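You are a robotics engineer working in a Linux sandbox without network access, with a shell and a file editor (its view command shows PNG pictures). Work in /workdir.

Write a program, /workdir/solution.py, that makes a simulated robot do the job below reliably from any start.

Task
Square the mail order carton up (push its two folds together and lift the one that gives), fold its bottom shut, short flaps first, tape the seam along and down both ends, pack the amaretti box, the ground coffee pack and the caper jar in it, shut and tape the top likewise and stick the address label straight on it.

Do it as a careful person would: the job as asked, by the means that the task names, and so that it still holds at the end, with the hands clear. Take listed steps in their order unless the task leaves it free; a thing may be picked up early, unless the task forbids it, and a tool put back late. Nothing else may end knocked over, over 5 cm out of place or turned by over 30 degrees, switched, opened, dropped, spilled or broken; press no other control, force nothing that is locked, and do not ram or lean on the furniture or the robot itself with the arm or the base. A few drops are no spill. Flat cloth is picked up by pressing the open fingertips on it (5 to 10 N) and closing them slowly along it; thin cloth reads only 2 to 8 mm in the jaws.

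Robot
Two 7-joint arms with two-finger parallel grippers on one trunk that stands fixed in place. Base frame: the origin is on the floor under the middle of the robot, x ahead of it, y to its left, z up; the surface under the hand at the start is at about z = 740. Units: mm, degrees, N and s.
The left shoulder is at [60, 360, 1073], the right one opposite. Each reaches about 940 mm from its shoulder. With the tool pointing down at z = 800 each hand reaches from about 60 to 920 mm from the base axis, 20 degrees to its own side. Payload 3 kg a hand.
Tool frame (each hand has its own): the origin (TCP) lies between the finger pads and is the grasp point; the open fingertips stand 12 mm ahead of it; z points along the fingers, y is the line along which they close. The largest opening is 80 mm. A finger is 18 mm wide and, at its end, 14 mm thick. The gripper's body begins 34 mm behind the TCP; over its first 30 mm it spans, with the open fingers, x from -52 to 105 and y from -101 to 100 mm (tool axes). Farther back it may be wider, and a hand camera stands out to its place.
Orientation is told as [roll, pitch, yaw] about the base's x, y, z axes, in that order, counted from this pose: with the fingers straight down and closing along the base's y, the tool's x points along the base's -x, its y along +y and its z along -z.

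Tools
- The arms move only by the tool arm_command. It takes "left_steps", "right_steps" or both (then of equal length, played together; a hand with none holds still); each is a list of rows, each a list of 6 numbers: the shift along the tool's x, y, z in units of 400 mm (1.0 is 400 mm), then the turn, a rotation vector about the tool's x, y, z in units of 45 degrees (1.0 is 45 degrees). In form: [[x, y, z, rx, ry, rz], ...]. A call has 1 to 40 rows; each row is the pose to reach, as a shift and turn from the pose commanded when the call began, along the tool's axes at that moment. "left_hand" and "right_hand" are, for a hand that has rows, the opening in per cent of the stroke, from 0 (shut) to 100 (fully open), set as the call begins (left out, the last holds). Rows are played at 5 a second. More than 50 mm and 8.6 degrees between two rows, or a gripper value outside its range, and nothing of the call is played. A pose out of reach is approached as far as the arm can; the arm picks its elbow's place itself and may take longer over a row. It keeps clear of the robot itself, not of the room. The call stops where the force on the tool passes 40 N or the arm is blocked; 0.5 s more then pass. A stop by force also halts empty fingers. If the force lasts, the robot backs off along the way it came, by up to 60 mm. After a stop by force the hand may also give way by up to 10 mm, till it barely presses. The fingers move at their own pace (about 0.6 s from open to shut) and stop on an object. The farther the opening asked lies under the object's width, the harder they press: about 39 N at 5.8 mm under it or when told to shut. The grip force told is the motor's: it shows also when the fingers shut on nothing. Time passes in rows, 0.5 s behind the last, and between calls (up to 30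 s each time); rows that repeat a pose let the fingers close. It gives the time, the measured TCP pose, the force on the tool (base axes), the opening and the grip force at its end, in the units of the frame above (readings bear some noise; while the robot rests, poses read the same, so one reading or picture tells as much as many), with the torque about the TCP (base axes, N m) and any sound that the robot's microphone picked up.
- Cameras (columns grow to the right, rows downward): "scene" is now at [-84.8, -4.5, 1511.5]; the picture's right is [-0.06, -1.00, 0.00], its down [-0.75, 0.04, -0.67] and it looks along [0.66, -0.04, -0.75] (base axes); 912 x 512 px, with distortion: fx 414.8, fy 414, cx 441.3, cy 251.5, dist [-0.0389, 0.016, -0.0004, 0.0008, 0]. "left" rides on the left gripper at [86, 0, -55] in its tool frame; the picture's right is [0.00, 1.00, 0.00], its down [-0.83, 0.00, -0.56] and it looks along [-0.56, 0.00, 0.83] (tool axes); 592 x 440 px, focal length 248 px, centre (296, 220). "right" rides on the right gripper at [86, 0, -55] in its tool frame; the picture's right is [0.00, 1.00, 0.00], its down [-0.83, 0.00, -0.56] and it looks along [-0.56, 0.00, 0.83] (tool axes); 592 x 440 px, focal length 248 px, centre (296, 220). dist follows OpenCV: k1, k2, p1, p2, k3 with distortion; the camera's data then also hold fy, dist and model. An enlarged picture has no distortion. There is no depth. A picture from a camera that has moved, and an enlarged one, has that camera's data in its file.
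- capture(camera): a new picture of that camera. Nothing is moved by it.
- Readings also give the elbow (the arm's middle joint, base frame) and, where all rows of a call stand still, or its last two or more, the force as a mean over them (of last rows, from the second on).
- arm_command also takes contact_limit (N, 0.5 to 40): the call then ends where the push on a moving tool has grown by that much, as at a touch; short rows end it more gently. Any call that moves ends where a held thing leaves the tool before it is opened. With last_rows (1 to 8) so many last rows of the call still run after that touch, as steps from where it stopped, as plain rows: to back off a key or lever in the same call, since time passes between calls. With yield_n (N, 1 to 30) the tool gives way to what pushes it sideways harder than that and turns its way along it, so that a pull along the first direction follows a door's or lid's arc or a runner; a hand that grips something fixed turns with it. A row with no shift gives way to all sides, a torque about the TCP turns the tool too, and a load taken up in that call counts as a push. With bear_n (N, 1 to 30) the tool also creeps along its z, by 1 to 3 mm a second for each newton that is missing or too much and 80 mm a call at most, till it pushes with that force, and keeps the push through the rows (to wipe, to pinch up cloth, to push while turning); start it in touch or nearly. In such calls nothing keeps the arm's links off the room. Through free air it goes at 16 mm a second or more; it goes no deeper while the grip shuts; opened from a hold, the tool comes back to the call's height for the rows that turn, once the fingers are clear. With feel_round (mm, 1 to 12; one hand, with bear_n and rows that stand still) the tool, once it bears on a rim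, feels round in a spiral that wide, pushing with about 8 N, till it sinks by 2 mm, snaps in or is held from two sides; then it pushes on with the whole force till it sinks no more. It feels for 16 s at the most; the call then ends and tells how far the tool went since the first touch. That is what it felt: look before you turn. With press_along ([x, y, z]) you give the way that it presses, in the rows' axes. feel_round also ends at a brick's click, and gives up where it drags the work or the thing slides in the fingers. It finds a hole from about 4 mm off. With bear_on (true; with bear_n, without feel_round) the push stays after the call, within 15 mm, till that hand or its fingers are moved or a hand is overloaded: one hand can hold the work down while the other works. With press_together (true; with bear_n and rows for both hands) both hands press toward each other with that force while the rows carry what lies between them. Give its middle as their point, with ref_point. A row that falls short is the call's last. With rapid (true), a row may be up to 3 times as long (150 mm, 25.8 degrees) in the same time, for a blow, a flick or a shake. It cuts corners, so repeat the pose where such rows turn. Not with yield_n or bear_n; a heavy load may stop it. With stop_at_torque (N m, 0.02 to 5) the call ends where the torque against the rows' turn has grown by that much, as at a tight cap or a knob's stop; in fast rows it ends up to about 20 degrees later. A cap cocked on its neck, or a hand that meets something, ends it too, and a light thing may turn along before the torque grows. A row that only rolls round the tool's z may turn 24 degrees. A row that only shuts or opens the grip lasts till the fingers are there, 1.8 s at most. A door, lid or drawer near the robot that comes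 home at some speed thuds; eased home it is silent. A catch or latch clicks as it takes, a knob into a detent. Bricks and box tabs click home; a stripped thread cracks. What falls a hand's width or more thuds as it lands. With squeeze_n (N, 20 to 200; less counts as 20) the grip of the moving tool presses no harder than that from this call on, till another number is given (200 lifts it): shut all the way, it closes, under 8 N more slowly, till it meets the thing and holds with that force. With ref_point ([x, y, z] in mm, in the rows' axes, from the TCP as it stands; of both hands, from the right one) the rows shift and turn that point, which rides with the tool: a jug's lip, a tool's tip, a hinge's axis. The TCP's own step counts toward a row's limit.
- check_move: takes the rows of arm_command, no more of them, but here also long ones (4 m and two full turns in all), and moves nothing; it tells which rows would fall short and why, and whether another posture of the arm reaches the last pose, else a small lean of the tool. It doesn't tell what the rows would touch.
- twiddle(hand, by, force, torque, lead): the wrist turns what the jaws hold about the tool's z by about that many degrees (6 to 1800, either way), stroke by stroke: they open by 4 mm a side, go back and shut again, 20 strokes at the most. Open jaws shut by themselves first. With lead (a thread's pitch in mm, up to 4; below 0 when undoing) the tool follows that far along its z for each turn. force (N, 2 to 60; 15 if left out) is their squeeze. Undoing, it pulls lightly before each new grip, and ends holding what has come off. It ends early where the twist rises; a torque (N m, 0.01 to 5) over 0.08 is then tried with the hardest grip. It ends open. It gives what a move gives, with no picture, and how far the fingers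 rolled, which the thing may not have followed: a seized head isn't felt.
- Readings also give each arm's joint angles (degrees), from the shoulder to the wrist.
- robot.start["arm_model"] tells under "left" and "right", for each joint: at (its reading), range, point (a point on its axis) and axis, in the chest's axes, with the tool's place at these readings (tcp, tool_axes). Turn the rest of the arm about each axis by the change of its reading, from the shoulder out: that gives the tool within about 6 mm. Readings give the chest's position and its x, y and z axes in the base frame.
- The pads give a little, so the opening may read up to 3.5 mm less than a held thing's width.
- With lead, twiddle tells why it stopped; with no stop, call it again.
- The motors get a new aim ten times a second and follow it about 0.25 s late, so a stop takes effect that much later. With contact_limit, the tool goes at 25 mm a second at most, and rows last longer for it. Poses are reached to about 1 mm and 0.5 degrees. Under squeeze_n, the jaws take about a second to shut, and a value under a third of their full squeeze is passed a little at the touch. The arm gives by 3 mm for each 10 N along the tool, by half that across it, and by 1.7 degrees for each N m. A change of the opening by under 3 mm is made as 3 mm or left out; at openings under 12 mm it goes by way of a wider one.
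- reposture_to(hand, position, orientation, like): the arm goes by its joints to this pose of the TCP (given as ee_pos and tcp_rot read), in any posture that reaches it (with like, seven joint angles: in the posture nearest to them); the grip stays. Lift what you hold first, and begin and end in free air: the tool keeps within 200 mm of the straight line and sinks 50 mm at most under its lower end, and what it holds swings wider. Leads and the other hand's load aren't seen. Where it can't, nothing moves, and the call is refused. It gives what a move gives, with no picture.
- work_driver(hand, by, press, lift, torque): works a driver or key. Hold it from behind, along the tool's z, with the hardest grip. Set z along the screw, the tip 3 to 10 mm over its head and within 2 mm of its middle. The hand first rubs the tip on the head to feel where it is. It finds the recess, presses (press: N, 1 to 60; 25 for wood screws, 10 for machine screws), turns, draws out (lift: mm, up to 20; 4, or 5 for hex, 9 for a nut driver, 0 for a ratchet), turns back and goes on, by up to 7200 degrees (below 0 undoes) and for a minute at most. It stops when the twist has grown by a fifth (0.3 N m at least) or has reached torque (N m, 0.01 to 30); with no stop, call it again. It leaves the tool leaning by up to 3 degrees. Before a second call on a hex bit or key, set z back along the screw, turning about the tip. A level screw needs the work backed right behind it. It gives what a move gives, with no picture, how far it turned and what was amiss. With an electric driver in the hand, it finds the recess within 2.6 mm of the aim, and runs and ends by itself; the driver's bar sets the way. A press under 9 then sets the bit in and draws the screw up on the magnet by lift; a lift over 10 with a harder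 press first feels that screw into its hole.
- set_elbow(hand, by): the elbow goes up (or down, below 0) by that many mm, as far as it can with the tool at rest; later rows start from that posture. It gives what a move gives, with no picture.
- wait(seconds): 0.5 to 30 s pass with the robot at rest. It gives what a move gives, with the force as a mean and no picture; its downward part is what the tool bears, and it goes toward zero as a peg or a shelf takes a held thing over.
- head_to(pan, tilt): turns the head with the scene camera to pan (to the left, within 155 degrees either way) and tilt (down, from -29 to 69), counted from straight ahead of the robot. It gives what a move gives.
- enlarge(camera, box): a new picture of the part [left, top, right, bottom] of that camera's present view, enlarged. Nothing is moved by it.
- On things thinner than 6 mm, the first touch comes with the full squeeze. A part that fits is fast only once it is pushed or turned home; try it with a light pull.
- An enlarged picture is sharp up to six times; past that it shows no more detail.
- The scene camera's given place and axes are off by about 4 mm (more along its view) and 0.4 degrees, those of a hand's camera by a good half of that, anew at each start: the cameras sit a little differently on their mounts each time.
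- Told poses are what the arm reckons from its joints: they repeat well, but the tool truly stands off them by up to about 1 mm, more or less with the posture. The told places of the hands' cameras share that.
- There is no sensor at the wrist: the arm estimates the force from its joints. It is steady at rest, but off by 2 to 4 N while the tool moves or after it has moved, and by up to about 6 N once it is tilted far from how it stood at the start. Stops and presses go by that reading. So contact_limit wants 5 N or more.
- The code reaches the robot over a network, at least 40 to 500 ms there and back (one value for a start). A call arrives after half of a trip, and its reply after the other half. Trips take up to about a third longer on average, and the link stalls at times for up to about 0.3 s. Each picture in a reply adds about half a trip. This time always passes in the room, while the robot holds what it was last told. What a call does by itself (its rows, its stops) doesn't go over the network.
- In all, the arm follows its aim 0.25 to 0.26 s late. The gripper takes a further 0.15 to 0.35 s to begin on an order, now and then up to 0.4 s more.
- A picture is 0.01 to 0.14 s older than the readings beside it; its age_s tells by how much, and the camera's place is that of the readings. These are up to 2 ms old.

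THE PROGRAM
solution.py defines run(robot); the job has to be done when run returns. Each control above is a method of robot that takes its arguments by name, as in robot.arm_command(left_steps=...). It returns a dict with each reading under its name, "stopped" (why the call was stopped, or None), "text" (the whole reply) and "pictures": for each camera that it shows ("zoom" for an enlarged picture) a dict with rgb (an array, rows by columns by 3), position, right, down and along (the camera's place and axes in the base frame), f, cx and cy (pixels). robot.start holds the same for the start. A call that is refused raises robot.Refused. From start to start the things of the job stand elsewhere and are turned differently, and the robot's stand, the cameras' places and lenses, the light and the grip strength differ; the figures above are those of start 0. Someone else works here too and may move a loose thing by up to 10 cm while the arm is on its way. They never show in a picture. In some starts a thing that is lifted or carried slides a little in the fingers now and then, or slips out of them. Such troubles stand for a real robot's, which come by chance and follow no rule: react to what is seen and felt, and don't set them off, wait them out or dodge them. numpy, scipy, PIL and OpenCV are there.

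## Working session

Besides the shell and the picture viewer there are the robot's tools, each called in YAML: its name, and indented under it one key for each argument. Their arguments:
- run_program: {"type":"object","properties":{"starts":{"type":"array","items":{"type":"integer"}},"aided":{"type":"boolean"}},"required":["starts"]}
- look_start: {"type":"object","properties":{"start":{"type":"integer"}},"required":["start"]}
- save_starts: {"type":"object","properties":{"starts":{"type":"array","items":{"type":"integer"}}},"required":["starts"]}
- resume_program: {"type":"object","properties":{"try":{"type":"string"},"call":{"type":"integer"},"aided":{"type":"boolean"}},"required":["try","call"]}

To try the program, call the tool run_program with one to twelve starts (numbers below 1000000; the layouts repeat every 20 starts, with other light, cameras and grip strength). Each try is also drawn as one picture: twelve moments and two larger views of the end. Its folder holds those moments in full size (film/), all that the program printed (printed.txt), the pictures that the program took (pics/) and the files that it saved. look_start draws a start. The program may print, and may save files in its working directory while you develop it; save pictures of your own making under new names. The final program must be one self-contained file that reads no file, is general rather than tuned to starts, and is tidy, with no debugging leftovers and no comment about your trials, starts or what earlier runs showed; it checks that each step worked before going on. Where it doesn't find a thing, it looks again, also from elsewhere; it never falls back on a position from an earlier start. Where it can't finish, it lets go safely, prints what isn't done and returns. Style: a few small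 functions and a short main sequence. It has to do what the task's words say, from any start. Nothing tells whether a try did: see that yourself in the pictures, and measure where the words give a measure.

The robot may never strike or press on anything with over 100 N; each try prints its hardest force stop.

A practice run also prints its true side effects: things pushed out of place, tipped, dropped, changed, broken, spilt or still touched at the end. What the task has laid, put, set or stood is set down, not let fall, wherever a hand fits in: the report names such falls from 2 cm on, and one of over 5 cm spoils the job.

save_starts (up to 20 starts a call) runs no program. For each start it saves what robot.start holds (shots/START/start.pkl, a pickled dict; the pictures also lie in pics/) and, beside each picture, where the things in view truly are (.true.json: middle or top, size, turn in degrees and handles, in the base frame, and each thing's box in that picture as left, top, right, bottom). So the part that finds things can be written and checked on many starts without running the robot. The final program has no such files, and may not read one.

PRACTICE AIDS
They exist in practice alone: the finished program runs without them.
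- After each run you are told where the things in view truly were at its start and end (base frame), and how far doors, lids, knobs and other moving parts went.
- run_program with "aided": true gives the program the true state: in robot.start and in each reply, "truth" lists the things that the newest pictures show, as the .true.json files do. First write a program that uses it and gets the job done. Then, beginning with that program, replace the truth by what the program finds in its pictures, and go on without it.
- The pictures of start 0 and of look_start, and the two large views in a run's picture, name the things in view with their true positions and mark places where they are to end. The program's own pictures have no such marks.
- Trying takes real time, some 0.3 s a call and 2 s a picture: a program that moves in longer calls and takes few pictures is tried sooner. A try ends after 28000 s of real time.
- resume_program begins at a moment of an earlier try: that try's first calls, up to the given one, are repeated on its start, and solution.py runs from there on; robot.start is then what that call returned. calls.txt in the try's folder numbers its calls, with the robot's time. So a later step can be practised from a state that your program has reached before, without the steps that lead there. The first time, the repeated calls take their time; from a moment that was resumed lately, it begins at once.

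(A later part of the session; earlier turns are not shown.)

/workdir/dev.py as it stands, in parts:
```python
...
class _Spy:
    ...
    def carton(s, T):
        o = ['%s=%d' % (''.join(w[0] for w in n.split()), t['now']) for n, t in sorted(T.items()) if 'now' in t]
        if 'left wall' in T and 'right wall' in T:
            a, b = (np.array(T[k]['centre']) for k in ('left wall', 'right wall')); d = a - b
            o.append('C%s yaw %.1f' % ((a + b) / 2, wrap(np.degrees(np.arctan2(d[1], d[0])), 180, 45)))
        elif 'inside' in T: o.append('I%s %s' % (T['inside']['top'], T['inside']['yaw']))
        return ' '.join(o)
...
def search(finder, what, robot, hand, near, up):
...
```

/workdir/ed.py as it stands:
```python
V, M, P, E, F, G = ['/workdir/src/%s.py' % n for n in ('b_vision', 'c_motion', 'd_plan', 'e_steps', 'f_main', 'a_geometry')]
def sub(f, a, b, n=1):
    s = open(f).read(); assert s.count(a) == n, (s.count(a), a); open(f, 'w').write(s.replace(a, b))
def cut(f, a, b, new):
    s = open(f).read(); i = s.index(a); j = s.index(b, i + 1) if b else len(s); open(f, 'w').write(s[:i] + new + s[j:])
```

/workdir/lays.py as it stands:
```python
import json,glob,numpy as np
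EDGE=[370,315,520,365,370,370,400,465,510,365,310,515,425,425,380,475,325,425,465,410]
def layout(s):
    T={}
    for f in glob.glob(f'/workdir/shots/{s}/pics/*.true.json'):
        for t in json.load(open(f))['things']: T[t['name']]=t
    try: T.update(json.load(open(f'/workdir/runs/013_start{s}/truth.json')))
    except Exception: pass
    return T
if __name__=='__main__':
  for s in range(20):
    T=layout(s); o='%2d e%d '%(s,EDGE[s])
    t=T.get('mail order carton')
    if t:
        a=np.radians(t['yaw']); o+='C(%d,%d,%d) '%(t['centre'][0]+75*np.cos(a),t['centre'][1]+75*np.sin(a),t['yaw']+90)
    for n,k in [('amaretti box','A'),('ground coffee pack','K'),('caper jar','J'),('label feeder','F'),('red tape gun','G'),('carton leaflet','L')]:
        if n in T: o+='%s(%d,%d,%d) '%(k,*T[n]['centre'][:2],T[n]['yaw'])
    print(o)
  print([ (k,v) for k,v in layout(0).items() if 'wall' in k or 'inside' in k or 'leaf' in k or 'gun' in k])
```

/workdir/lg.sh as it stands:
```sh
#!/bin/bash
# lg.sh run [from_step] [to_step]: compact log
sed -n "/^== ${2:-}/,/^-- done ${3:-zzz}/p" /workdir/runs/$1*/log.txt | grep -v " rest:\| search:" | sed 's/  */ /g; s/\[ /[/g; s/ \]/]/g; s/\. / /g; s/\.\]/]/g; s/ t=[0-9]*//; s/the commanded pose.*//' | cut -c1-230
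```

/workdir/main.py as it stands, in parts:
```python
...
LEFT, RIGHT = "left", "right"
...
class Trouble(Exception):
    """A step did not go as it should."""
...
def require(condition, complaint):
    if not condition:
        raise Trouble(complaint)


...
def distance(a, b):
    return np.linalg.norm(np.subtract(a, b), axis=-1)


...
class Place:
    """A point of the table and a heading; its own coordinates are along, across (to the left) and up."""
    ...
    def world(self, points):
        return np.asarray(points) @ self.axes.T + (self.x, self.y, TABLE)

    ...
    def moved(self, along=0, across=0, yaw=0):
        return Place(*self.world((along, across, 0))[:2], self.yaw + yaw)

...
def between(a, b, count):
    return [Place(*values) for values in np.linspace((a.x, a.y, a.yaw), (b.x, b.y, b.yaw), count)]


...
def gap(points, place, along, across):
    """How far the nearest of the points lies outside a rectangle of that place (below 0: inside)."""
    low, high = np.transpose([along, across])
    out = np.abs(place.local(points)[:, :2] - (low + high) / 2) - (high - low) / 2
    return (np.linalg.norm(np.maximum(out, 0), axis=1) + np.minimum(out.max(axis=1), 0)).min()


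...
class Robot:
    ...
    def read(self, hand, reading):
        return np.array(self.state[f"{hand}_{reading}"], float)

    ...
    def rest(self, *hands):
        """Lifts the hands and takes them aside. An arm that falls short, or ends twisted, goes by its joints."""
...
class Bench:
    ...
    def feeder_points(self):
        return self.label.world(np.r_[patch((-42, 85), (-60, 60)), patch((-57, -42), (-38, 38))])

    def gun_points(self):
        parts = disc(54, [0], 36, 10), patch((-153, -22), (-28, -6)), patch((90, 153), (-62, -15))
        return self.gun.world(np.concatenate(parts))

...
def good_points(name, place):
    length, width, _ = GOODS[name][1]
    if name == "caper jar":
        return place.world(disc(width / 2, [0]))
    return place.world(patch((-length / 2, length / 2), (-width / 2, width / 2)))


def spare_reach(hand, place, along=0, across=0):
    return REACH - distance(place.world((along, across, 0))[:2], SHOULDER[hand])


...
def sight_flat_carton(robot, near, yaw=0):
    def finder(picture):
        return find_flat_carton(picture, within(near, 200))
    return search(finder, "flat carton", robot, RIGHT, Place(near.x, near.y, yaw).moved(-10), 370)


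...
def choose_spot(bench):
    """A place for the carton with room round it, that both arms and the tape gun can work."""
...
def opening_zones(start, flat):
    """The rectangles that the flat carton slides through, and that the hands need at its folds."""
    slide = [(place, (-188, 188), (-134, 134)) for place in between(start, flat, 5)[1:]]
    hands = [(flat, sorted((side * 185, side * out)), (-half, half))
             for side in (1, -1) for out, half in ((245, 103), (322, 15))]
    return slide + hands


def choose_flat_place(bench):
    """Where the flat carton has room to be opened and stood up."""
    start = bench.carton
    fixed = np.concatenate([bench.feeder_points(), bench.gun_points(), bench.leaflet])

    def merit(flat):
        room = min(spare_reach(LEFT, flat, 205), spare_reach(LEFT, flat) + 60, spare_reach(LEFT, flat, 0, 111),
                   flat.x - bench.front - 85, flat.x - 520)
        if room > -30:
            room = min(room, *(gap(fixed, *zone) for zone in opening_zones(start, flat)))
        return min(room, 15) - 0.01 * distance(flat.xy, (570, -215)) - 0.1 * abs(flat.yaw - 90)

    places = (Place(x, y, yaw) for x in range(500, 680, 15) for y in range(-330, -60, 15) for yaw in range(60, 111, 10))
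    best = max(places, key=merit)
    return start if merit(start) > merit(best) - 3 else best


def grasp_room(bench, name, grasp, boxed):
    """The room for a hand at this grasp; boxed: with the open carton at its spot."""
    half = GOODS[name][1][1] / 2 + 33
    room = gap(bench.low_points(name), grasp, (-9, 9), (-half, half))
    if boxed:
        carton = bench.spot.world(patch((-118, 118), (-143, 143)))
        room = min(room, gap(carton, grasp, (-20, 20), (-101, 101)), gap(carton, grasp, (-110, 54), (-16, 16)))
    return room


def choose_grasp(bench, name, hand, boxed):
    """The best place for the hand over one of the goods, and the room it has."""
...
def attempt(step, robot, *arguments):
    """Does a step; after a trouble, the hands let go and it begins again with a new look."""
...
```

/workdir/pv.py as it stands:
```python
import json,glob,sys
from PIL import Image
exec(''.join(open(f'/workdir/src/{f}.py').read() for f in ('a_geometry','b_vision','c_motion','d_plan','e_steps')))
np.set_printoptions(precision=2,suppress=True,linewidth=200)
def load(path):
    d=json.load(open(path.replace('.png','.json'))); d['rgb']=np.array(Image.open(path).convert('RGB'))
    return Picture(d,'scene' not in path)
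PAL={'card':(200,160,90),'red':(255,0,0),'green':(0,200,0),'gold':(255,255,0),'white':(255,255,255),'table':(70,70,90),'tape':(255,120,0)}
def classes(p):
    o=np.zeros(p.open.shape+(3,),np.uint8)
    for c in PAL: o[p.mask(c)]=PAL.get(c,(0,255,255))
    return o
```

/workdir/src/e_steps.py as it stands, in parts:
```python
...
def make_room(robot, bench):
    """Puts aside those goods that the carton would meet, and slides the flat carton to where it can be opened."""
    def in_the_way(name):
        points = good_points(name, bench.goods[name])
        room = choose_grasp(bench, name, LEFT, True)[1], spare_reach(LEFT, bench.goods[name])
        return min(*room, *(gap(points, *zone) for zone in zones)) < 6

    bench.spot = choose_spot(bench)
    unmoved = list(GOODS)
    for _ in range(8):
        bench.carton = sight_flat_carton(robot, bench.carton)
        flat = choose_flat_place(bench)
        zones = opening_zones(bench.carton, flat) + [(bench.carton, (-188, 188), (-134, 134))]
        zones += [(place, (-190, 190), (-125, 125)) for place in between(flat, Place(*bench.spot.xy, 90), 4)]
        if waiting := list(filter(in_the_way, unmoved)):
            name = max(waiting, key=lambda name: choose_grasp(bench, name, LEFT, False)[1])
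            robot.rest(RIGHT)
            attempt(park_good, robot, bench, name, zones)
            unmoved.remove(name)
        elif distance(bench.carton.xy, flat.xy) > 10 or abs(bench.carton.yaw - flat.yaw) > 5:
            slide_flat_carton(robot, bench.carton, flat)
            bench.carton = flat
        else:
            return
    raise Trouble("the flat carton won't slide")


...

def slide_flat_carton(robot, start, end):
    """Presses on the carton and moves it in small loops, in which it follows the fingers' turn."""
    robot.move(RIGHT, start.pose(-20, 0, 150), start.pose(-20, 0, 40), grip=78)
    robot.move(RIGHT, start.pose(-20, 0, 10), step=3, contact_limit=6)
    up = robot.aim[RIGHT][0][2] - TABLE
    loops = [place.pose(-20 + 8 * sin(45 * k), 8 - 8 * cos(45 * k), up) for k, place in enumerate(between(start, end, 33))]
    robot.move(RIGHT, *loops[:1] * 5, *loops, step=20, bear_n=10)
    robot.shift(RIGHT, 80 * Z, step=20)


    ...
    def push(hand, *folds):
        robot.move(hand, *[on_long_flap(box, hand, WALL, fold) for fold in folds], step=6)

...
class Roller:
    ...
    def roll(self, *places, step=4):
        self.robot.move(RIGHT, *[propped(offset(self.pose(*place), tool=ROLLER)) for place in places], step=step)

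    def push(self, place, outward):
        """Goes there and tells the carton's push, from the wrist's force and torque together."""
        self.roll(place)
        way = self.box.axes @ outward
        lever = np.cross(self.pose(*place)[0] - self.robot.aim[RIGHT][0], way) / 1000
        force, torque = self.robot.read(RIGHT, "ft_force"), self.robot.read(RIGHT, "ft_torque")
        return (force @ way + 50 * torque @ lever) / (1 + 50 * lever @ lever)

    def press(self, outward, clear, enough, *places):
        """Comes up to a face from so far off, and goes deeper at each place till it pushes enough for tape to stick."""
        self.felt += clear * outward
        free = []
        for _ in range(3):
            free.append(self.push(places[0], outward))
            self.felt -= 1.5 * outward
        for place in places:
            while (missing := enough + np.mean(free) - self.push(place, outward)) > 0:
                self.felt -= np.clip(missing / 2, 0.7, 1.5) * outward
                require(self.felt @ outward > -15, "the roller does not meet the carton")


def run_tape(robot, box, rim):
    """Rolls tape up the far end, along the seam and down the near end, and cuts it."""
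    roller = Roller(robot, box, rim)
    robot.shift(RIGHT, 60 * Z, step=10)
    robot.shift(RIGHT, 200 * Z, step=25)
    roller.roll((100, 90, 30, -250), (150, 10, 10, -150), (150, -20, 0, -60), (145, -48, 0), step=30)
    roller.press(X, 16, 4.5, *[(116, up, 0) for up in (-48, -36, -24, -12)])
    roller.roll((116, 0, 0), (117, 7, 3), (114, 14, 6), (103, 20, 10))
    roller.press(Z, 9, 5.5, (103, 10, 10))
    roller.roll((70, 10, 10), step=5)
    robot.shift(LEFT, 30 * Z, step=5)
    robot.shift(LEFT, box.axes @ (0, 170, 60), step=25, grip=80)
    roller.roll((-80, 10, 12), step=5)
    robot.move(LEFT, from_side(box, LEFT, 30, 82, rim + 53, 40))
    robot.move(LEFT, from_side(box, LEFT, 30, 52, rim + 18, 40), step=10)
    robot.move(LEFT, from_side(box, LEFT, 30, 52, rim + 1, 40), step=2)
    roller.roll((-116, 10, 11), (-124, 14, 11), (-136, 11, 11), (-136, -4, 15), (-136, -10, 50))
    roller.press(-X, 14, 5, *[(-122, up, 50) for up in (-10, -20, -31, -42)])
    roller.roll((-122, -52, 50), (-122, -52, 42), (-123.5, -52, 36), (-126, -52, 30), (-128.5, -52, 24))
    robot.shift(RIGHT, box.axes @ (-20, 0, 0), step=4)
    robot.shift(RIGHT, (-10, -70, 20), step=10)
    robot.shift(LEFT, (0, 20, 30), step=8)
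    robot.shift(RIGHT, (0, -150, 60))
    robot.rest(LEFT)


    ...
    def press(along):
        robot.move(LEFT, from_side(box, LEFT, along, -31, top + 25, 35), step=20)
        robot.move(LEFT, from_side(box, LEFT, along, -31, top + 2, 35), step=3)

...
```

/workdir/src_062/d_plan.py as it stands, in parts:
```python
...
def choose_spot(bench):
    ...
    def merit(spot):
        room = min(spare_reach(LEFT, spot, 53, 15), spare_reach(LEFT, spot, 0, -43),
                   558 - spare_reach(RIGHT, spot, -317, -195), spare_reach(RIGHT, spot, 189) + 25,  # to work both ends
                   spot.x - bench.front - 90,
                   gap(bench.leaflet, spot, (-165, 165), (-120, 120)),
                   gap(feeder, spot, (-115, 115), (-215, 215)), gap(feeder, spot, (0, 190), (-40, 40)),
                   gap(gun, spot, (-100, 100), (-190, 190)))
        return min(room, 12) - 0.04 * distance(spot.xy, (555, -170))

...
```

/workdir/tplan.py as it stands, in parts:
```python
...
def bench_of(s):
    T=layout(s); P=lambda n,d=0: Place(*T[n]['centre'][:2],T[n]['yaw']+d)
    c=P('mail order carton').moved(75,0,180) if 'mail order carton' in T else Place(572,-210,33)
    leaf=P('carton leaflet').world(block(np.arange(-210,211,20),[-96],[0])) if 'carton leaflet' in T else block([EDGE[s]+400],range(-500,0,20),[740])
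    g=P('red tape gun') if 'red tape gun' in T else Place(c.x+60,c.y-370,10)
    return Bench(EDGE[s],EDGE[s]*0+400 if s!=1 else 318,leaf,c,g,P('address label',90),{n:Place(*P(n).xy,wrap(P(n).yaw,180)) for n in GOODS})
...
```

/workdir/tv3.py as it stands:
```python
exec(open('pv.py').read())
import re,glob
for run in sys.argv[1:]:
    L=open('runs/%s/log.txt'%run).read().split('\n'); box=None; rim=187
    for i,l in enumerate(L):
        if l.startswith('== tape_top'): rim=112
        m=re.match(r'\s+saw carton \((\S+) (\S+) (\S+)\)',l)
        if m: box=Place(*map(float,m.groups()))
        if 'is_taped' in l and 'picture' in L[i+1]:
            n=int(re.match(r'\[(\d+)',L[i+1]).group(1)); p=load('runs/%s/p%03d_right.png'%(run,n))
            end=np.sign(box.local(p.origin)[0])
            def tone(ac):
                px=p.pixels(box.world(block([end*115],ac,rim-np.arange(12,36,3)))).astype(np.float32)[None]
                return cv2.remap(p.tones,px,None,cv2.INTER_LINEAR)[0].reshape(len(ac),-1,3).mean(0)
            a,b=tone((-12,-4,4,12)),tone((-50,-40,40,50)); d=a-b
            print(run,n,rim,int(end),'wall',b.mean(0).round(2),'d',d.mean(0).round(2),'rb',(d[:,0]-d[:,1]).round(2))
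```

```bash
cd /workdir && cat > tl.sh <<'E'
#!/bin/bash
# tl.sh run step: compact tape log (push, opening)
sed -n "/^== $2/,/^-- done $2/p" /workdir/runs/$1*/log.txt | python3 -c "
import sys,re
o='';last=None;line=''
for l in sys.stdin:
    m=re.search(r' o(\d+\.\d) g',l)
    if m and ' r p' in l: o=m.group(1)
    m=re.match(r'\s+push (\S+) at \((.*)\) \[(.*)\]',l)
    if m:
        f=[float(v) for v in m.group(3).split()]
        if m.group(2)!=last: line+='\n (%s):'%m.group(2); last=m.group(2)
        line+=' %s@%.1f'%(m.group(1),f[2] if last.startswith('103') else f[0])+('' if float(o)<22.25 else '(o%s)'%o[1:])
    elif 'TROUBLE' in l or 'saw carton' in l or 'shows tape' in l or 'stopped' in l: line+='\n'+l.strip()[:200]; last=None
print(line)"
E
chmod +x tl.sh; ./tl.sh 064 tape_bottom; python3 tv3.py 064_start3; ./lg.sh 064 | grep "run_tape\|picture" | cut -c1-170 | tail -24
```

```text
saw carton (553.5 -162.2 21.0) [87.6 96.6 44.8]  match 0.97
 (116, -48, 0): -1.1@16.0 -1.0@14.5 -1.0@13.0 -1.3@11.5 -1.4@10.0 -1.3@8.5 -0.8@7.0 1.1@5.5 1.6@4.3 2.4@3.4 2.5@2.7 2.7@2.0 2.8@1.3 2.9@0.6 2.8@-0.1 3.2@-0.8(o2.3) 3.2@-1.5(o2.3) 3.4@-2.2(o2.3) 3.3@-2.9(o2.3) 3.2@-3.6(o2.3) 3.0@-4.3(o2.5) 3.2@-5.0(o2.5) 3.1@-5.7(o2.5) 3.4@-6.4(o2.7) 3.5@-7.1(o2.7)
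 (116, -36, 0): 2.5@-7.1(o2.7) 2.9@-7.8(o2.7) 3.5@-8.5(o2.7)
 (116, -24, 0): 3.0@-8.5(o2.9) 3.5@-9.2(o2.9)
 (116, -12, 0): 3.1@-9.2(o2.9) 3.6@-9.9(o2.9)
 (103, 10, 10): -4.4@9.0 -4.4@7.5 -4.5@6.0 -2.1@4.5 1.6@3.0
 (-122, -10, 50): 2.1@-23.9 2.5@-22.4 2.9@-20.9 2.6@-19.4 2.9@-17.9 2.5@-16.4 2.7@-14.9 2.7@-13.4 2.4@-11.9 4.7@-10.4 5.6@-9.1 5.5@-8.2 5.8@-7.2 6.3@-6.3 6.1@-5.6(o2.3) 6.4@-4.9(o2.3) 6.4@-4.2(o2.3) 6.4@-3.5(o2.5) 6.2@-2.8(o2.7) 6.4@-2.1(o2.7) 6.7@-1.4(o2.7) 6.6@-0.7(o2.7) 6.9@-0.0(o2.9) 7.2@0.7(o2.9) 7.1@1.4(o2.9) 7.1@2.1(o3.1) 7.0@2.8(o3.1) 7.0@3.5(o3.1) 7.0@4.2(o3.1) 6.8@4.9(o3.3) 6.8@5.6(o3.3) 6.8@6.3(o3.5) 7.2@7.0(o3.7) 6.7@7.7(o3.5) 7.2@8.4(o3.7) 7.4@9.1(o3.9) 7.3@9.8(o3.9) 7.7@10.5(o3.9)
 (-122, -20, 50): 7.7@10.5(o4.1)
 (-122, -31, 50): 6.6@10.5(o4.1) 6.7@11.2(o4.1) 7.6@11.9(o4.1)
 (-122, -42, 50): 6.7@11.9(o4.4) 7.7@12.6(o4.4)
saw carton (556.0 -160.0 22.6) [87.6 90.  84.5]  match 0.98
shows tape 1.00 (82)
shows tape 1.00 (82)
shows tape 0.85 (70)
064_start3 250 187 -1 wall [ 0.19 -0.28  0.24] d [ 0.23 -0.56 -0.21] rb [0.81 0.79 0.78 0.78 0.78 0.79 0.79 0.77]
064_start3 252 187 1 wall [ 0.25 -0.45 -0.16] d [ 0.21 -0.43 -0.15] rb [0.66 0.64 0.63 0.64 0.66 0.65 0.62 0.59]
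[135] picture right bbf=89 bw=92 fbf=89 ftf=0 lbf=93 ltf=-1 lw=87 rbf=93 rtf=0 rw=87 C[552.5 -165 871] yaw 20.9 
[139] picture right bbf=89 bw=92 fbf=89 ftf=0 lbf=93 ltf=-1 lw=87 rbf=93 rtf=0 rw=87 C[552.5 -165 871] yaw 20.9 
[140] run_tape:1049 r p[730.2 -630.1 827.4] r[0 -18 -4] F[2.8 -1.7 -3.6] T[12 39 7] o22.1 g25 e1242 
[141] run_tape:1050 r p[730.2 -630.5 1026.1] r[0 -18 -4] F[2 -2.4 -5.3] T[23 47 9] o22.1 g25 e1319 
[142] run_tape:1051 r p[720.2 -97.4 1061.2] r[2 72 -67] F[-4.3 -5 -5] T[39 -15 -54] o22.1 g26 e1250 
[175] run_tape:1053 r p[641.9 -127.6 1132.8] r[29 70 -41] F[-4.5 -4.8 -4.4] T[32 -9 -52] o22.1 g26 e1338 
[181] run_tape:1055 r p[613.7 -138.4 1127.9] r[30 70 -40] F[-3.2 -3.7 2.1] T[58 -17 -52] o22.1 g26 e1354 
[182] run_tape:1056 l p[488.1 -186.7 968] r[0 0 21] F[1.5 0.1 0.7] T[-10 35 6] o33.8 g0 e1294 
[183] run_tape:1057 l p[428.2 -27.2 1028.4] r[0 0 21] F[0.4 -0.2 1.5] T[-3 12 9] o80.0 g0 e1387 
[184] run_tape:1058 r p[468 -194.9 1127.9] r[35 69 -36] F[-2.8 -4.8 3.4] T[45 -15 -39] o22.1 g25 e1396 
[185] run_tape:1059 l p[550.2 -67.4 990] r[0 -40 -69] F[1.4 -0.9 -0.5] T[6 40 8] o80.0 g0 e1350 
[186] run_tape:1060 l p[560.2 -95.3 954.6] r[0 -40 -69] F[0.9 0 0.2] T[-5 43 -3] o80.0 g0 e1324 
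[187] run_tape:1061 l p[560 -95.3 943.8] r[0 -40 -69] F[0 1.3 11.6] T[-14 61 -2] o80.0 g0 e1317 
[188] run_tape:1062 r p[346.5 -241.7 1083.2] r[68 50 -7] F[-4.3 -5.3 -3.2] T[31 -3 -53] o22.1 g26 e1389 
[189] run_tape:1062 r p[309.7 -255.8 1064.7] r[76 38 -2] F[-3.8 -5.4 -5.4] T[40 -1 -44] o22.1 g25 e1378 
[234] run_tape:1064 r p[403.9 -216.9 1063.7] r[55 61 -18] F[-16.6 -8.9 12.6] T[20 72 -32] o25.8 g25 e1399 
[235] run_tape:1065 r p[387.3 -223.9 1058.5] r[55 60 -17] F[-4.2 -5.4 -4.2] T[28 11 -39] o23.1 g26 e1398 
[236] run_tape:1066 r p[377.7 -294.2 1078.6] r[55 60 -18] F[-4.1 -5 -5] T[29 6 -44] o22.7 g26 e1396 
[237] run_tape:1067 l p[560.8 -75.9 967.2] r[0 -40 -69] F[1.3 -0.3 0.5] T[18 48 1] o80.0 g0 e1333 
[238] run_tape:1068 r p[378.5 -444.2 1137.9] r[55 60 -17] F[-2.8 -5.5 -6.5] T[43 12 -25] o22.5 g25 e1395 
[247] picture right bbf=90 bw=92 fbf=90 ftf=1 lbf=90 ltf=-1 lw=87 rbf=90 rtf=0 rw=87 C[555.5 -162 871] yaw 22.6 
[248] picture right bbf=90 bw=92 fbf=90 ftf=1 lbf=90 ltf=-1 lw=87 rbf=90 rtf=0 rw=87 C[555.5 -162 871] yaw 22.6 
[250] picture right bbf=90 bw=92 fbf=90 ftf=1 lbf=90 ltf=-1 lw=87 rbf=90 rtf=0 rw=87 C[555.5 -162 871] yaw 22.6 
[252] picture right bbf=90 bw=92 fbf=90 ftf=1 lbf=90 ltf=-1 lw=87 rbf=90 rw=87 C[555.5 -162 871] yaw 22.6 
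```

```bash
cd /workdir; python3 - <<'E'
from ed import *
cut(E, "    def press(self, outward", "def run_tape(", '''    def press(self, outward, clear, *places):
        """Creeps up to a face from so far off. Then it goes deeper from place to place, till the tape is well pressed on."""
        self.felt += clear * outward
        pushes = []
        while len(pushes) < 4 or pushes[-1] < np.mean(pushes[:3]) + 2:
            require(len(pushes) < 20, "the roller does not meet the carton")
            self.felt -= 1.5 * outward
            pushes.append(self.push(places[0], outward))
        for place in places:
            self.felt -= np.clip(0.7 * (np.mean(pushes[:3]) + 5.5 - pushes[-1]), 0, 1.5) * outward
            pushes.append(self.push(place, outward))


''')
sub(E, "roller.press(X, 16, 4.5, *[(116, up, 0) for up in (-48, -36, -24, -12)])", "roller.press(X, 17, *[(116, up, 0) for up in (-48, -48, -48, -40, -31, -22, -13)])")
sub(E, "roller.press(Z, 9, 5.5, (103, 10, 10))", "roller.press(Z, 12, (103, 10, 10), (95, 10, 10))")
sub(E, "roller.press(-X, 14, 5, *[(-122, up, 50) for up in (-10, -20, -31, -42)])", "roller.press(-X, 19, *[(-122, up, 50) for up in (-9, -9, -9, -17, -25, -33, -41, -49)])")
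sub(E, "roller.roll((-122, -52, 50), (-122, -52, 42), (-123.5, -52, 36), (-126, -52, 30), (-128.5, -52, 24))", "roller.roll((-122, -50, 42), (-124, -50, 36), (-128, -50, 27))")
E
./lg.sh 062_start1 make_room | cut -c1-210 | sed -n '/slide_flat/,$p' | grep -v let_go | head -60; grep "camera error" runs/062_start*/log.txt
```

```text
[59] slide_flat_carton:755 r p[561 -450.8 780.8] r[0 0 113] F[-1.5 -0.2 -1.1] T[0 -15 -17] o78.0 g0 e1318 
[60] slide_flat_carton:756 r p[560.2 -451.4 764.6] r[0 0 113] F[1.3 0.7 1.5] T[-26 15 -2] o78.0 g0 e1308 
[61] slide_flat_carton:759 r p[535.2 -318.2 764.5] r[0 0 60] F[-0.8 -3.6 6.7] T[-13 23 -15] o78.0 g0 e1315 
[62] slide_flat_carton:760 r p[534.7 -317.3 841.5] r[0 0 60] F[-0.3 0.3 0.6] T[-16 2 -1] o78.0 g0 e1359 
[64] picture right bbf=0 btf=0 bw=178 fbf=0 ftf=0 lbf=0 ltf=0 lw=2 I[489.0, -231.0, 818.0] -92.0 
 saw flat carton (537.3 -305.3 87.9) err 0.9 2.6 -0.1 match 0.97
[65] slide_flat_carton:755 r p[536.4 -324.9 779.3] r[0 0 88] F[-1.3 1.3 0.1] T[-22 -23 -9] o78.0 g0 e1321 
[66] slide_flat_carton:756 r p[537.2 -325.2 764.8] r[0 0 88] F[-0.1 0 0.8] T[-14 3 3] o78.0 g0 e1313 
[67] slide_flat_carton:759 r p[534.7 -317.6 764.5] r[0 0 60] F[-4.6 -2.6 11.4] T[-3 -9 -10] o78.0 g0 e1311 
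[68] slide_flat_carton:760 r p[534.4 -317.1 840.4] r[0 0 60] F[-0.4 -0.2 -0.6] T[8 -4 -4] o78.0 g0 e1354 
[70] picture right bbf=0 btf=0 bw=178 fbf=0 ftf=0 lbf=0 ltf=0 lw=2 I[526.0, -209.0, 818.0] -116.0 
 saw flat carton (538.9 -295.5 63.6) err 1.7 3.0 -0.4 match 0.98
-- done make_room at call 70
== open_carton
[72] picture right bbf=0 btf=0 bw=178 fbf=0 ftf=0 lbf=0 ltf=0 lw=2 I[526.0, -209.0, 818.0] -116.0 
 saw flat carton (539.0 -295.5 63.6) err 1.9 2.9 -0.4 match 0.98
[73] open_carton:776 l p[630.8 -111.1 829.8] r[0 -10 -116] F[-0.4 -1.5 2.2] T[18 -10 17] o60.9 g0 e1210 | r p[447.6 -480.5 831.6] r[0 -10 64] F[-0.2 1.1 0.6] T[0 -3 -11] o60.0 g0 e1308 
[74] open_carton:777 l p[632 -111.6 780.2] r[0 -8 -116] F[-2.8 0.2 12.9] T[132 -53 32] o60.9 g0 e1179 | r p[447.6 -479.9 775.6] r[0 -10 64] F[-1.2 1.6 0.7] T[-6 -2 -1] o60.0 g0 e1278 
[75] open_carton:778 l p[637.4 -108.3 772.3] r[1 -4 -115] F[-0.4 0.6 1] T[2 -11 2] o60.9 g0 e1172 | r p[448.6 -478.8 759.2] r[0 -10 64] F[1.7 1.2 -0.4] T[-17 22 -22] o60.0 g0 e1268 
!! TROUBLE <run_path>.Trouble: the arm was stopped: stopped in row 12 (left hand): the force on the tool passed its limit at 47 N (the readings are from after the stop); 
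[76] picture scene bbf=0 btf=0 bw=178 fbf=0 ftf=0 lbf=0 ltf=0 lw=2 I[526.0, -209.0, 818.0] -116.0 
[82] rest-REPOSTURE:448 l p[449.8 420.2 1099.8] r[0 0 0] F[-0.4 -0.8 1.3] T[22 -1 -1] o72.8 g0 e1389 [2 -29 -10 142 -5 66 -4] 
[84] rest-REPOSTURE:448 r p[450.3 -560.1 1099.6] r[0 0 0] F[0.4 0.5 -0.1] T[-2 11 -13] o71.9 g0 e1393 [3 -23 -28 136 -11 65 -18] 
[86] picture right bbf=0 btf=0 bw=178 fbf=0 ftf=0 lbf=0 ltf=0 lw=2 I[526.0, -209.0, 818.0] -116.0 
 saw flat carton (538.4 -295.4 64.0) err 1.3 3.0 0.0 match 0.98
[87] open_carton:776 l p[629.9 -110.6 831.1] r[0 -10 -116] F[-0.3 -1.1 2.3] T[24 -10 -14] o60.9 g0 e1212 | r p[447.6 -481.7 834.2] r[0 -10 64] F[-1.2 0.8 1.6] T[-15 -15 -14] o60.0 g0 e1374 
[88] open_carton:777 l p[630.5 -110.9 782.4] r[0 -10 -116] F[0.3 -0.8 2.2] T[23 -1 7] o60.9 g0 e1184 | r p[448.1 -481.6 785.4] r[0 -10 64] F[-0.3 -0.7 0.1] T[0 -3 -11] o60.0 g0 e1345 
!! TROUBLE <run_path>.Trouble: the arm was stopped: stopped in row 5 (left hand): the force on the tool passed its limit at 40 N (the readings are from after the stop); 
[89] picture scene bbf=0 btf=0 bw=178 fbf=0 ftf=0 lbf=0 ltf=0 lw=2 I[526.0, -209.0, 818.0] -116.0 
[97] picture right bbf=0 btf=0 bw=178 fbf=0 ftf=0 lbf=0 ltf=0 lw=2 I[526.0, -209.0, 818.0] -116.0 
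 saw flat carton (539.2 -294.5 63.7) err 2.1 3.9 -0.3 match 0.98
[98] open_carton:776 l p[632.4 -108.3 827.3] r[0 -10 -116] F[-0.5 0 0.9] T[21 -5 -2] o59.7 g0 e1209 | r p[447.5 -479.3 833] r[0 -10 64] F[-0.4 0.5 0.1] T[-5 -29 9] o60.0 g0 e1374 
[99] open_carton:777 l p[632.3 -109 779.7] r[0 -8 -116] F[-0.1 4.5 15.2] T[132 -41 35] o59.7 g0 e1182 | r p[447.7 -479.2 777.2] r[0 -10 64] F[-0.6 1.2 0.3] T[-5 15 -8] o60.0 g0 e1341 
[100] open_carton:778 l p[637.9 -108.4 773.4] r[1 -4 -114] F[1.2 -2.1 2.4] T[36 7 -10] o59.7 g0 e1175 | r p[451.8 -471.5 757.9] r[0 -10 64] F[-0.2 1.1 0.1] T[-9 2 -17] o60.0 g0 e1327 
!! TROUBLE <run_path>.Trouble: the arm was stopped: stopped in row 13 (left hand): the force on the tool passed its limit at 42 N (the readings are from after the stop); 
[101] picture scene bbf=0 btf=0 bw=178 fbf=0 ftf=0 lbf=0 ltf=0 lw=2 I[528.0, -205.0, 818.0] -116.0 
Traceback (most recent call last):
 File "solution.py", line 1254, in attempt
 return step(robot, *arguments)
 File "solution.py", line 778, in open_carton
 robot.both(at_fold, (204, 2), (190, 2), (190, 9), (184, 9), step=2.5)
 ~~~~~~~~~~^^^^^^^^^^^^^^^^^^^^^^^^^^^^^^^^^^^^^^^^^^^^^^^^^^^^^^^^^^^
 File "solution.py", line 434, in both
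 return self.play({hand: [pose_of(hand, *point) for point in waypoints] for hand in SIDE}, **options)
 ~~~~~~~~~^^^^^^^^^^^^^^^^^^^^^^^^^^^^^^^^^^^^^^^^^^^^^^^^^^^^^^^^^^^^^^^^^^^^^^^^^^^^^^^^^^^^
 File "solution.py", line 411, in play
 require("contact_limit" in options, f"the arm was stopped: {self.state['stopped']}")
 ~~~~~~~^^^^^^^^^^^^^^^^^^^^^^^^^^^^^^^^^^^^^^^^^^^^^^^^^^^^^^^^^^^^^^^^^^^^^^^^^^^^^
 File "solution.py", line 35, in require
 raise Trouble(complaint)
<run_path>.Trouble: the arm was stopped: stopped in row 13 (left hand): the force on the tool passed its limit at 42 N (the readings are from after the stop); 

During handling of the above exception, another exception occurred:

Traceback (most recent call last):
 File "solution.py", line 1335, in run
 DO(step, robot, bench)
 ~~^^^^^^^^^^^^^^^^^^^^
 File "solution.py", line 1347, in DO
 def DO(step, robot, bench): attempt(step, robot, bench) if RETRY else step(robot, bench)
runs/062_start0/log.txt:camera error [-2.1 -2.1  0. ] front 370.0 spot Place(x=555, y=-170, yaw=np.float64(14.166666666666666))
runs/062_start1/log.txt:camera error [-2.6 -1.2  0. ] front 322.0 spot Place(x=480, y=-225, yaw=np.float64(18.0))
runs/062_start2/log.txt:camera error [ 2.1 -4.5  0. ] front 518.0 spot Place(x=620, y=-115, yaw=np.float64(3.3333333333333335))
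runs/062_start3/log.txt:camera error [ 2.  -1.6  0. ] front 370.0 spot Place(x=550, y=-170, yaw=np.float64(15.0))
```

View /workdir/runs/062_start1/film.png

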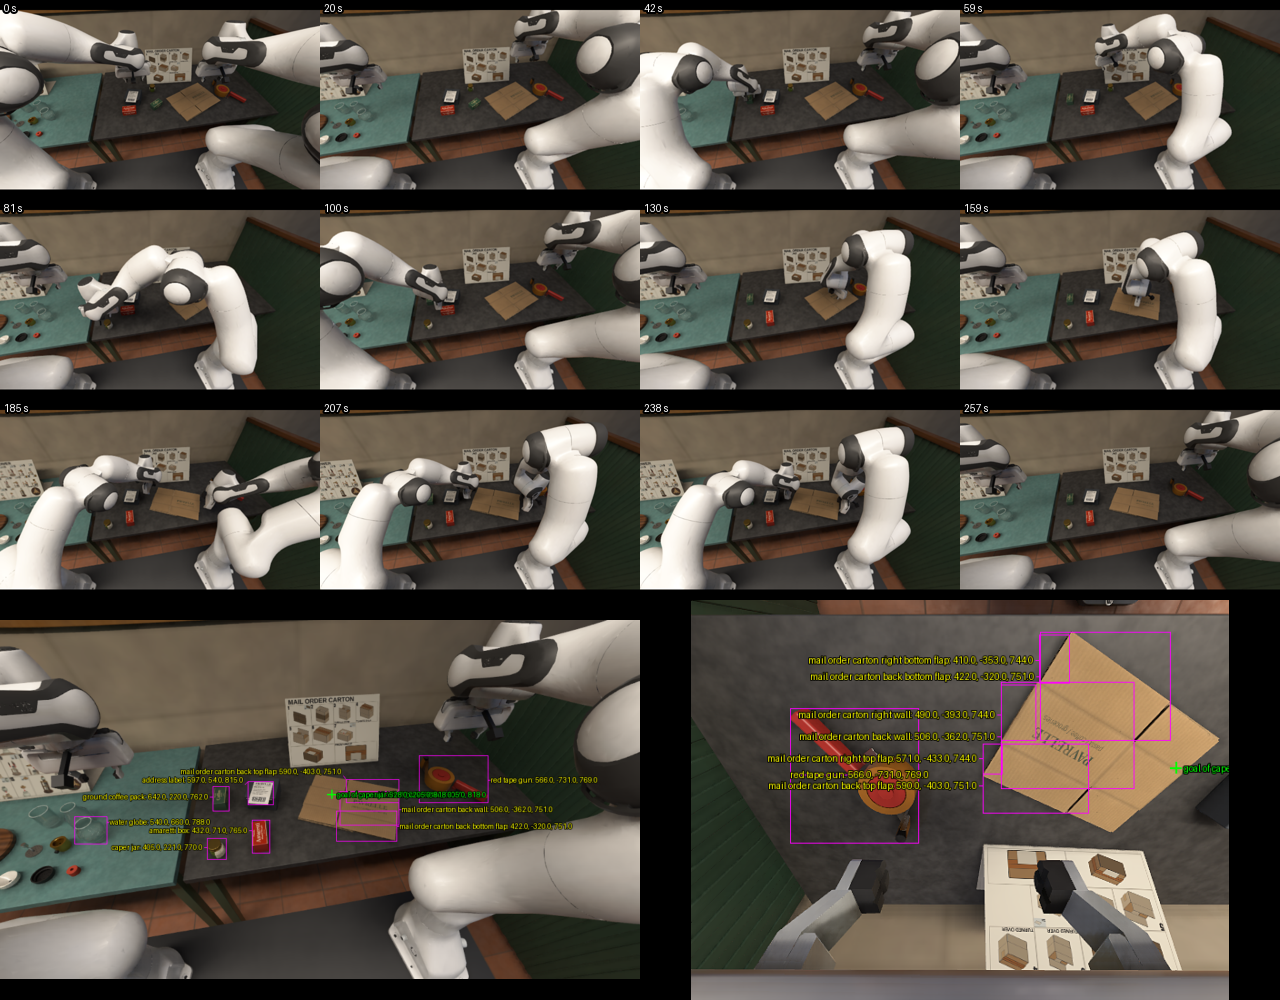

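```bash
cd /workdir && cat tplan.py; sed -i 's/-317, -195/-332, -195/' src/d_plan.py; time python3 tplan.py
```

```text
import time
exec(''.join(open(f'/workdir/src/{f}.py').read() for f in ('a_geometry','b_vision','c_motion','d_plan','e_steps')))
from lays import *
def bench_of(s):
    T=layout(s); P=lambda n,d=0: Place(*T[n]['centre'][:2],T[n]['yaw']+d)
    c=P('mail order carton').moved(75,0,180) if 'mail order carton' in T else Place(572,-210,33)
    leaf=P('carton leaflet').world(block(np.arange(-210,211,20),[-96],[0])) if 'carton leaflet' in T else block([EDGE[s]+400],range(-500,0,20),[740])
    g=P('red tape gun') if 'red tape gun' in T else Place(c.x+60,c.y-370,10)
    return Bench(EDGE[s],EDGE[s]*0+400 if s!=1 else 318,leaf,c,g,P('address label',90),{n:Place(*P(n).xy,wrap(P(n).yaw,180)) for n in GOODS})
if __name__=='__main__':
  for s in range(20):
    t0=time.time(); b=bench_of(s); b.spot=choose_spot(b); f=choose_flat_place(b)
    fixed=np.concatenate([b.feeder_points(),b.gun_points(),b.leaflet])
    zones=opening_zones(b.carton,f); gaps=[int(gap(fixed,*z)) for z in zones]
    zones+=[(b.carton,(-188,188),(-134,134))]+[(place,(-190,190),(-125,125)) for place in between(f,b.spot.moved(yaw=90),4)]
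    o=''; un=list(GOODS)
    while w:=[n for n in un if min(gap(good_points(n,b.goods[n]),*z) for z in zones)<6 or choose_grasp(b,n,LEFT,True)[1]<6 or spare_reach(LEFT,b.goods[n])<6]:
        n=max(w,key=lambda n:choose_grasp(b,n,LEFT,False)[1]); h=choose_hand(b.goods[n]); g,r=choose_grasp(b,n,h,False); p=choose_parking(b,n,h,zones)
        o+=' %s%s r%d s%d->(%d,%d,%d)z%d'%(n[0],'R'*(h==RIGHT),r,distance(g.xy,b.goods[n].xy),p.x,p.y,p.yaw,min(gap(good_points(n,p),*z) for z in zones)); b.goods[n]=p; un.remove(n)
    print(s,'spot',b.spot.xy,'flat (%d,%d,%d)->(%d,%d,%d)'%(b.carton.x,b.carton.y,b.carton.yaw,f.x,f.y,f.yaw),min(gaps[:4]),min(gaps[4:]),'reach',int(spare_reach(LEFT,f,205,0)),int(spare_reach(LEFT,f,0,0)),o,[int(choose_grasp(b,n,LEFT,True)[1]) for n in GOODS],'%.1fs'%(time.time()-t0))
0 spot [ 555 -170] flat (572,-210,33)->(545,-240,90) 39 15 reach 149 3  a r54 s0->(580,250,0)z142 g r47 s0->(730,220,0)z160 [91, 56, 33] 1.5s
1 spot [ 485 -225] flat (551,-433,113)->(545,-300,60) 41 18 reach 14 -44  cR r47 s0->(400,220,0)z233 g r79 s0->(640,220,0)z207 a r3 s36->(430,70,0)z67 [52, 54, 77] 1.8s
2 spot [ 620 -115] flat (672,-243,71)->(620,-210,90) 38 44 reach 106 -24  a r13 s0->(760,310,0)z187 g r19 s23->(640,160,0)z24 [23, 28, 27] 1.2s
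3 spot [ 550 -170] flat (560,-202,113)->(560,-202,113) 27 57 reach 212 22  a r14 s36->(460,220,0)z93 g r30 s0->(760,280,0)z229 [119, 61, 51] 1.5s
4 spot [ 530 -170] flat (610,-268,109)->(530,-270,80) 13 0 reach 112 -11  g r22 s0->(730,220,0)z173 [34, 82, 25] 1.1s
5 spot [ 555 -170] flat (562,-160,60)->(545,-90,100) 16 15 reach 261 113  g r63 s0->(430,190,0)z1 c r44 s0->(550,190,0)z3 [66, 81, 29] 1.4s
6 spot [ 555 -170] flat (596,-286,73)->(545,-225,90) 15 46 reach 158 15  a r118 s0->(490,100,-90)z14 [78, 22, 59] 1.1s
7 spot [ 565 -160] flat (624,-275,75)->(575,-270,90) 17 18 reach 107 -38  a r59 s0->(550,160,0)z82 g r24 s0->(700,280,0)z203 [69, 73, 64] 1.4s
8 spot [ 615 -115] flat (663,-272,95)->(620,-210,90) 92 60 reach 106 -24  a r55 s0->(790,310,0)z200 [46, 21, 68] 0.9s
9 spot [ 555 -170] flat (560,-210,90)->(560,-210,90) 98 32 reach 155 16  a r85 s0->(460,100,0)z35 [39, 60, 19] 1.2s
10 spot [ 520 -175] flat (498,-106,96)->(530,-90,110) 4 18 reach 299 124  a r67 s0->(400,280,0)z36 c r49 s0->(670,310,0)z159 [117, 26, 43] 1.5s
11 spot [ 615 -120] flat (732,-413,64)->(620,-210,90) 23 114 reach 106 -24  a r41 s0->(700,160,0)z26 c r27 s0->(760,310,0)z208 gR r93 s0->(580,130,-90)z1 [27, 13, 75] 1.8s
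12 spot [ 555 -170] flat (715,-290,81)->(545,-195,110) 12 17 reach 224 37  a r109 s0->(670,190,0)z112 g r67 s0->(640,310,0)z218 [37, 37, 40] 1.5s
13 spot [ 555 -170] flat (726,-211,85)->(530,-210,100) 9 34 reach 205 36  g r18 s0->(520,310,0)z176 a r15 s6->(670,310,0)z218 [84, 58, 53] 1.6s
14 spot [ 520 -175] flat (612,-246,98)->(545,-240,90) 29 20 reach 149 3  a r27 s0->(700,250,0)z168 g r11 s36->(460,100,0)z25 [43, 35, 45] 1.5s
15 spot [ 580 -145] flat (635,-303,79)->(575,-210,90) 18 48 reach 143 6  c r21 s0->(670,310,0)z187 [50, 57, 67] 1.0s
16 spot [ 520 -185] flat (535,-258,86)->(535,-258,86) 42 35 reach 133 -5  c r33 s0->(580,310,0)z222 [43, 10, 77] 1.1s
17 spot [ 520 -215] flat (589,-297,109)->(530,-270,60) 5 4 reach 45 -11  a r16 s35->(760,250,0)z210 [88, 49, 23] 1.1s
18 spot [ 565 -160] flat (610,-284,88)->(575,-210,90) 16 43 reach 143 6  a r89 s0->(550,190,0)z52 g r22 s0->(700,310,0)z185 [99, 41, 52] 1.4s
19 spot [ 555 -170] flat (554,-284,77)->(545,-255,90) 17 18 reach 139 -8  a r68 s0->(670,190,0)z114 g r57 s0->(670,310,0)z228 [37, 37, 41] 1.5s
real	0m27.561s
user	0m27.323s
sys	0m0.083s
```

```bash
cd /workdir && python3 - <<'E'
from ed import *
cut(P, "def choose_flat_place(", "def grasp_room(", '''def choose_flat_place(bench, tolerance):
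    """Where the flat carton has room to be opened and stood up; its own place if that is nearly as good."""
    start = bench.carton
    fixed = np.concatenate([bench.feeder_points(), bench.gun_points(), bench.leaflet])

    def merit(flat):
        room = min(spare_reach(LEFT, flat, 205) + 20, spare_reach(LEFT, flat) + 75, spare_reach(LEFT, flat, 0, 111) + 20,
                   flat.x - bench.front - 80, flat.x - 505, 3 * (35 - abs(flat.yaw - 87)))
        if room > -10:
            room = min(room, *(gap(fixed, *zone) for zone in opening_zones(start, flat)))
        return min(room, 25) - 0.01 * distance(flat.xy, (570, -215)) - 0.1 * abs(flat.yaw - 90)

    places = (Place(x, y, yaw) for x in range(510, 680, 15) for y in range(-345, -60, 15) for yaw in range(60, 116, 5))
    best = max(places, key=merit)
    return start if merit(start) > min(merit(best) - tolerance, 10) else best


''')
cut(E, "    for _ in range(8):\n        bench.carton = sight_flat", "def slide_flat_carton", '''    for tolerance in range(1, 12):
        bench.carton = sight_flat_carton(robot, bench.carton)
        flat = choose_flat_place(bench, tolerance)
        zones = opening_zones(bench.carton, flat) + [(bench.carton, (-188, 188), (-134, 134))]
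        zones += [(place, (-190, 190), (-125, 125)) for place in between(flat, Place(*bench.spot.xy, 90), 4)]
        if waiting := list(filter(in_the_way, unmoved)):
            name = max(waiting, key=lambda name: choose_grasp(bench, name, LEFT, False)[1])
            robot.rest(RIGHT)
            attempt(park_good, robot, bench, name, zones)
            unmoved.remove(name)
        elif flat == bench.carton:
            return
        else:
            slide_flat_carton(robot, bench.carton, flat.moved(yaw=0.15 * (flat.yaw - bench.carton.yaw)))
            bench.carton = flat
    raise Trouble("the flat carton won't slide")


# ---------------------------------------------------------------- setting the carton up

''')
E
sed -i 's/choose_flat_place(b)/choose_flat_place(b,3)/' tplan.py; time python3 tplan.py | cut -c1-75
cat > tdraw.py <<'E'
import sys
exec(open('tplan.py').read().split("if __name__")[0])
ims=[]
for s in map(int,sys.argv[1:]):
    b=bench_of(s); b.spot=choose_spot(b); f=choose_flat_place(b,3)
    im=np.full((420,640,3),255,np.uint8); px=lambda p:np.c_[(400-p[:,1])/2,(1100-p[:,0])/2].astype(np.int32)
    for pts,c in ((b.feeder_points(),(0,0,255)),(b.gun_points(),(255,0,0)),(b.leaflet,(0,0,0)),*[(good_points(n,p),(0,160,0)) for n,p in b.goods.items()]):
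        for u in px(pts): cv2.circle(im,tuple(map(int,u)),1,c,-1)
    def rect(p,a,c,col): cv2.polylines(im,[px(p.world(np.array([(a[0],c[0],0),(a[1],c[0],0),(a[1],c[1],0),(a[0],c[1],0)],float)))],True,col)
    rect(b.carton,(-185,185),(-131,131),(180,180,180))
    for z in opening_zones(b.carton,f)[3:]: rect(*z,(200,120,0))
    rect(b.spot,(-114,114),(-78,78),(200,0,200)); cv2.line(im,(0,(1100-b.front)//2),(640,(1100-b.front)//2),(0,0,0)); cv2.putText(im,str(s),(10,30),0,1,(0,0,0))
    ims.append(im)
cv2.imwrite('v/m.png',np.vstack([np.hstack(ims[i:i+2]) for i in range(0,len(ims),2)])[:,:,::-1])
E
python3 tdraw.py 1 4 17 10
```

```text
0 spot [ 555 -170] flat (572,-210,33)->(540,-225,95) 24 25 reach 176 18  a 
1 spot [ 485 -225] flat (551,-433,113)->(555,-300,60) 31 27 reach 7 -50  cR
2 spot [ 620 -115] flat (672,-243,71)->(630,-210,90) 38 38 reach 98 -31  a 
3 spot [ 550 -170] flat (560,-202,113)->(560,-202,113) 27 57 reach 212 22  
4 spot [ 530 -170] flat (610,-268,109)->(510,-225,95) 7 15 reach 199 36  a 
5 spot [ 555 -170] flat (562,-160,60)->(525,-105,100) 22 20 reach 271 117  
6 spot [ 555 -170] flat (596,-286,73)->(540,-210,105) 27 83 reach 208 29  a
7 spot [ 565 -160] flat (624,-275,75)->(570,-285,85) 30 31 reach 87 -47  a 
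8 spot [ 615 -115] flat (663,-272,95)->(615,-210,90) 93 64 reach 110 -20  a
9 spot [ 555 -170] flat (560,-210,90)->(560,-210,90) 98 32 reach 155 16  a 
10 spot [ 520 -175] flat (498,-106,96)->(525,-90,110) 9 15 reach 303 127  a
11 spot [ 615 -120] flat (732,-413,64)->(630,-210,100) 25 139 reach 126 -31
12 spot [ 555 -170] flat (715,-290,81)->(525,-195,110) 16 21 reach 239 50  
13 spot [ 555 -170] flat (726,-211,85)->(525,-210,105) 14 33 reach 219 39  
14 spot [ 520 -175] flat (612,-246,98)->(540,-255,90) 31 25 reach 143 -5  a
15 spot [ 580 -145] flat (635,-303,79)->(585,-255,90) 34 43 reach 108 -33  
16 spot [ 520 -185] flat (535,-258,86)->(535,-258,86) 42 35 reach 133 -5  c
17 spot [ 520 -215] flat (589,-297,109)->(510,-255,100) 25 8 reach 189 12  
18 spot [ 565 -160] flat (610,-284,88)->(570,-255,90) 25 48 reach 120 -23  
19 spot [ 555 -170] flat (554,-284,77)->(540,-285,90) 47 30 reach 123 -29  
real	0m34.806s
user	0m34.817s
sys	0m0.060s
```

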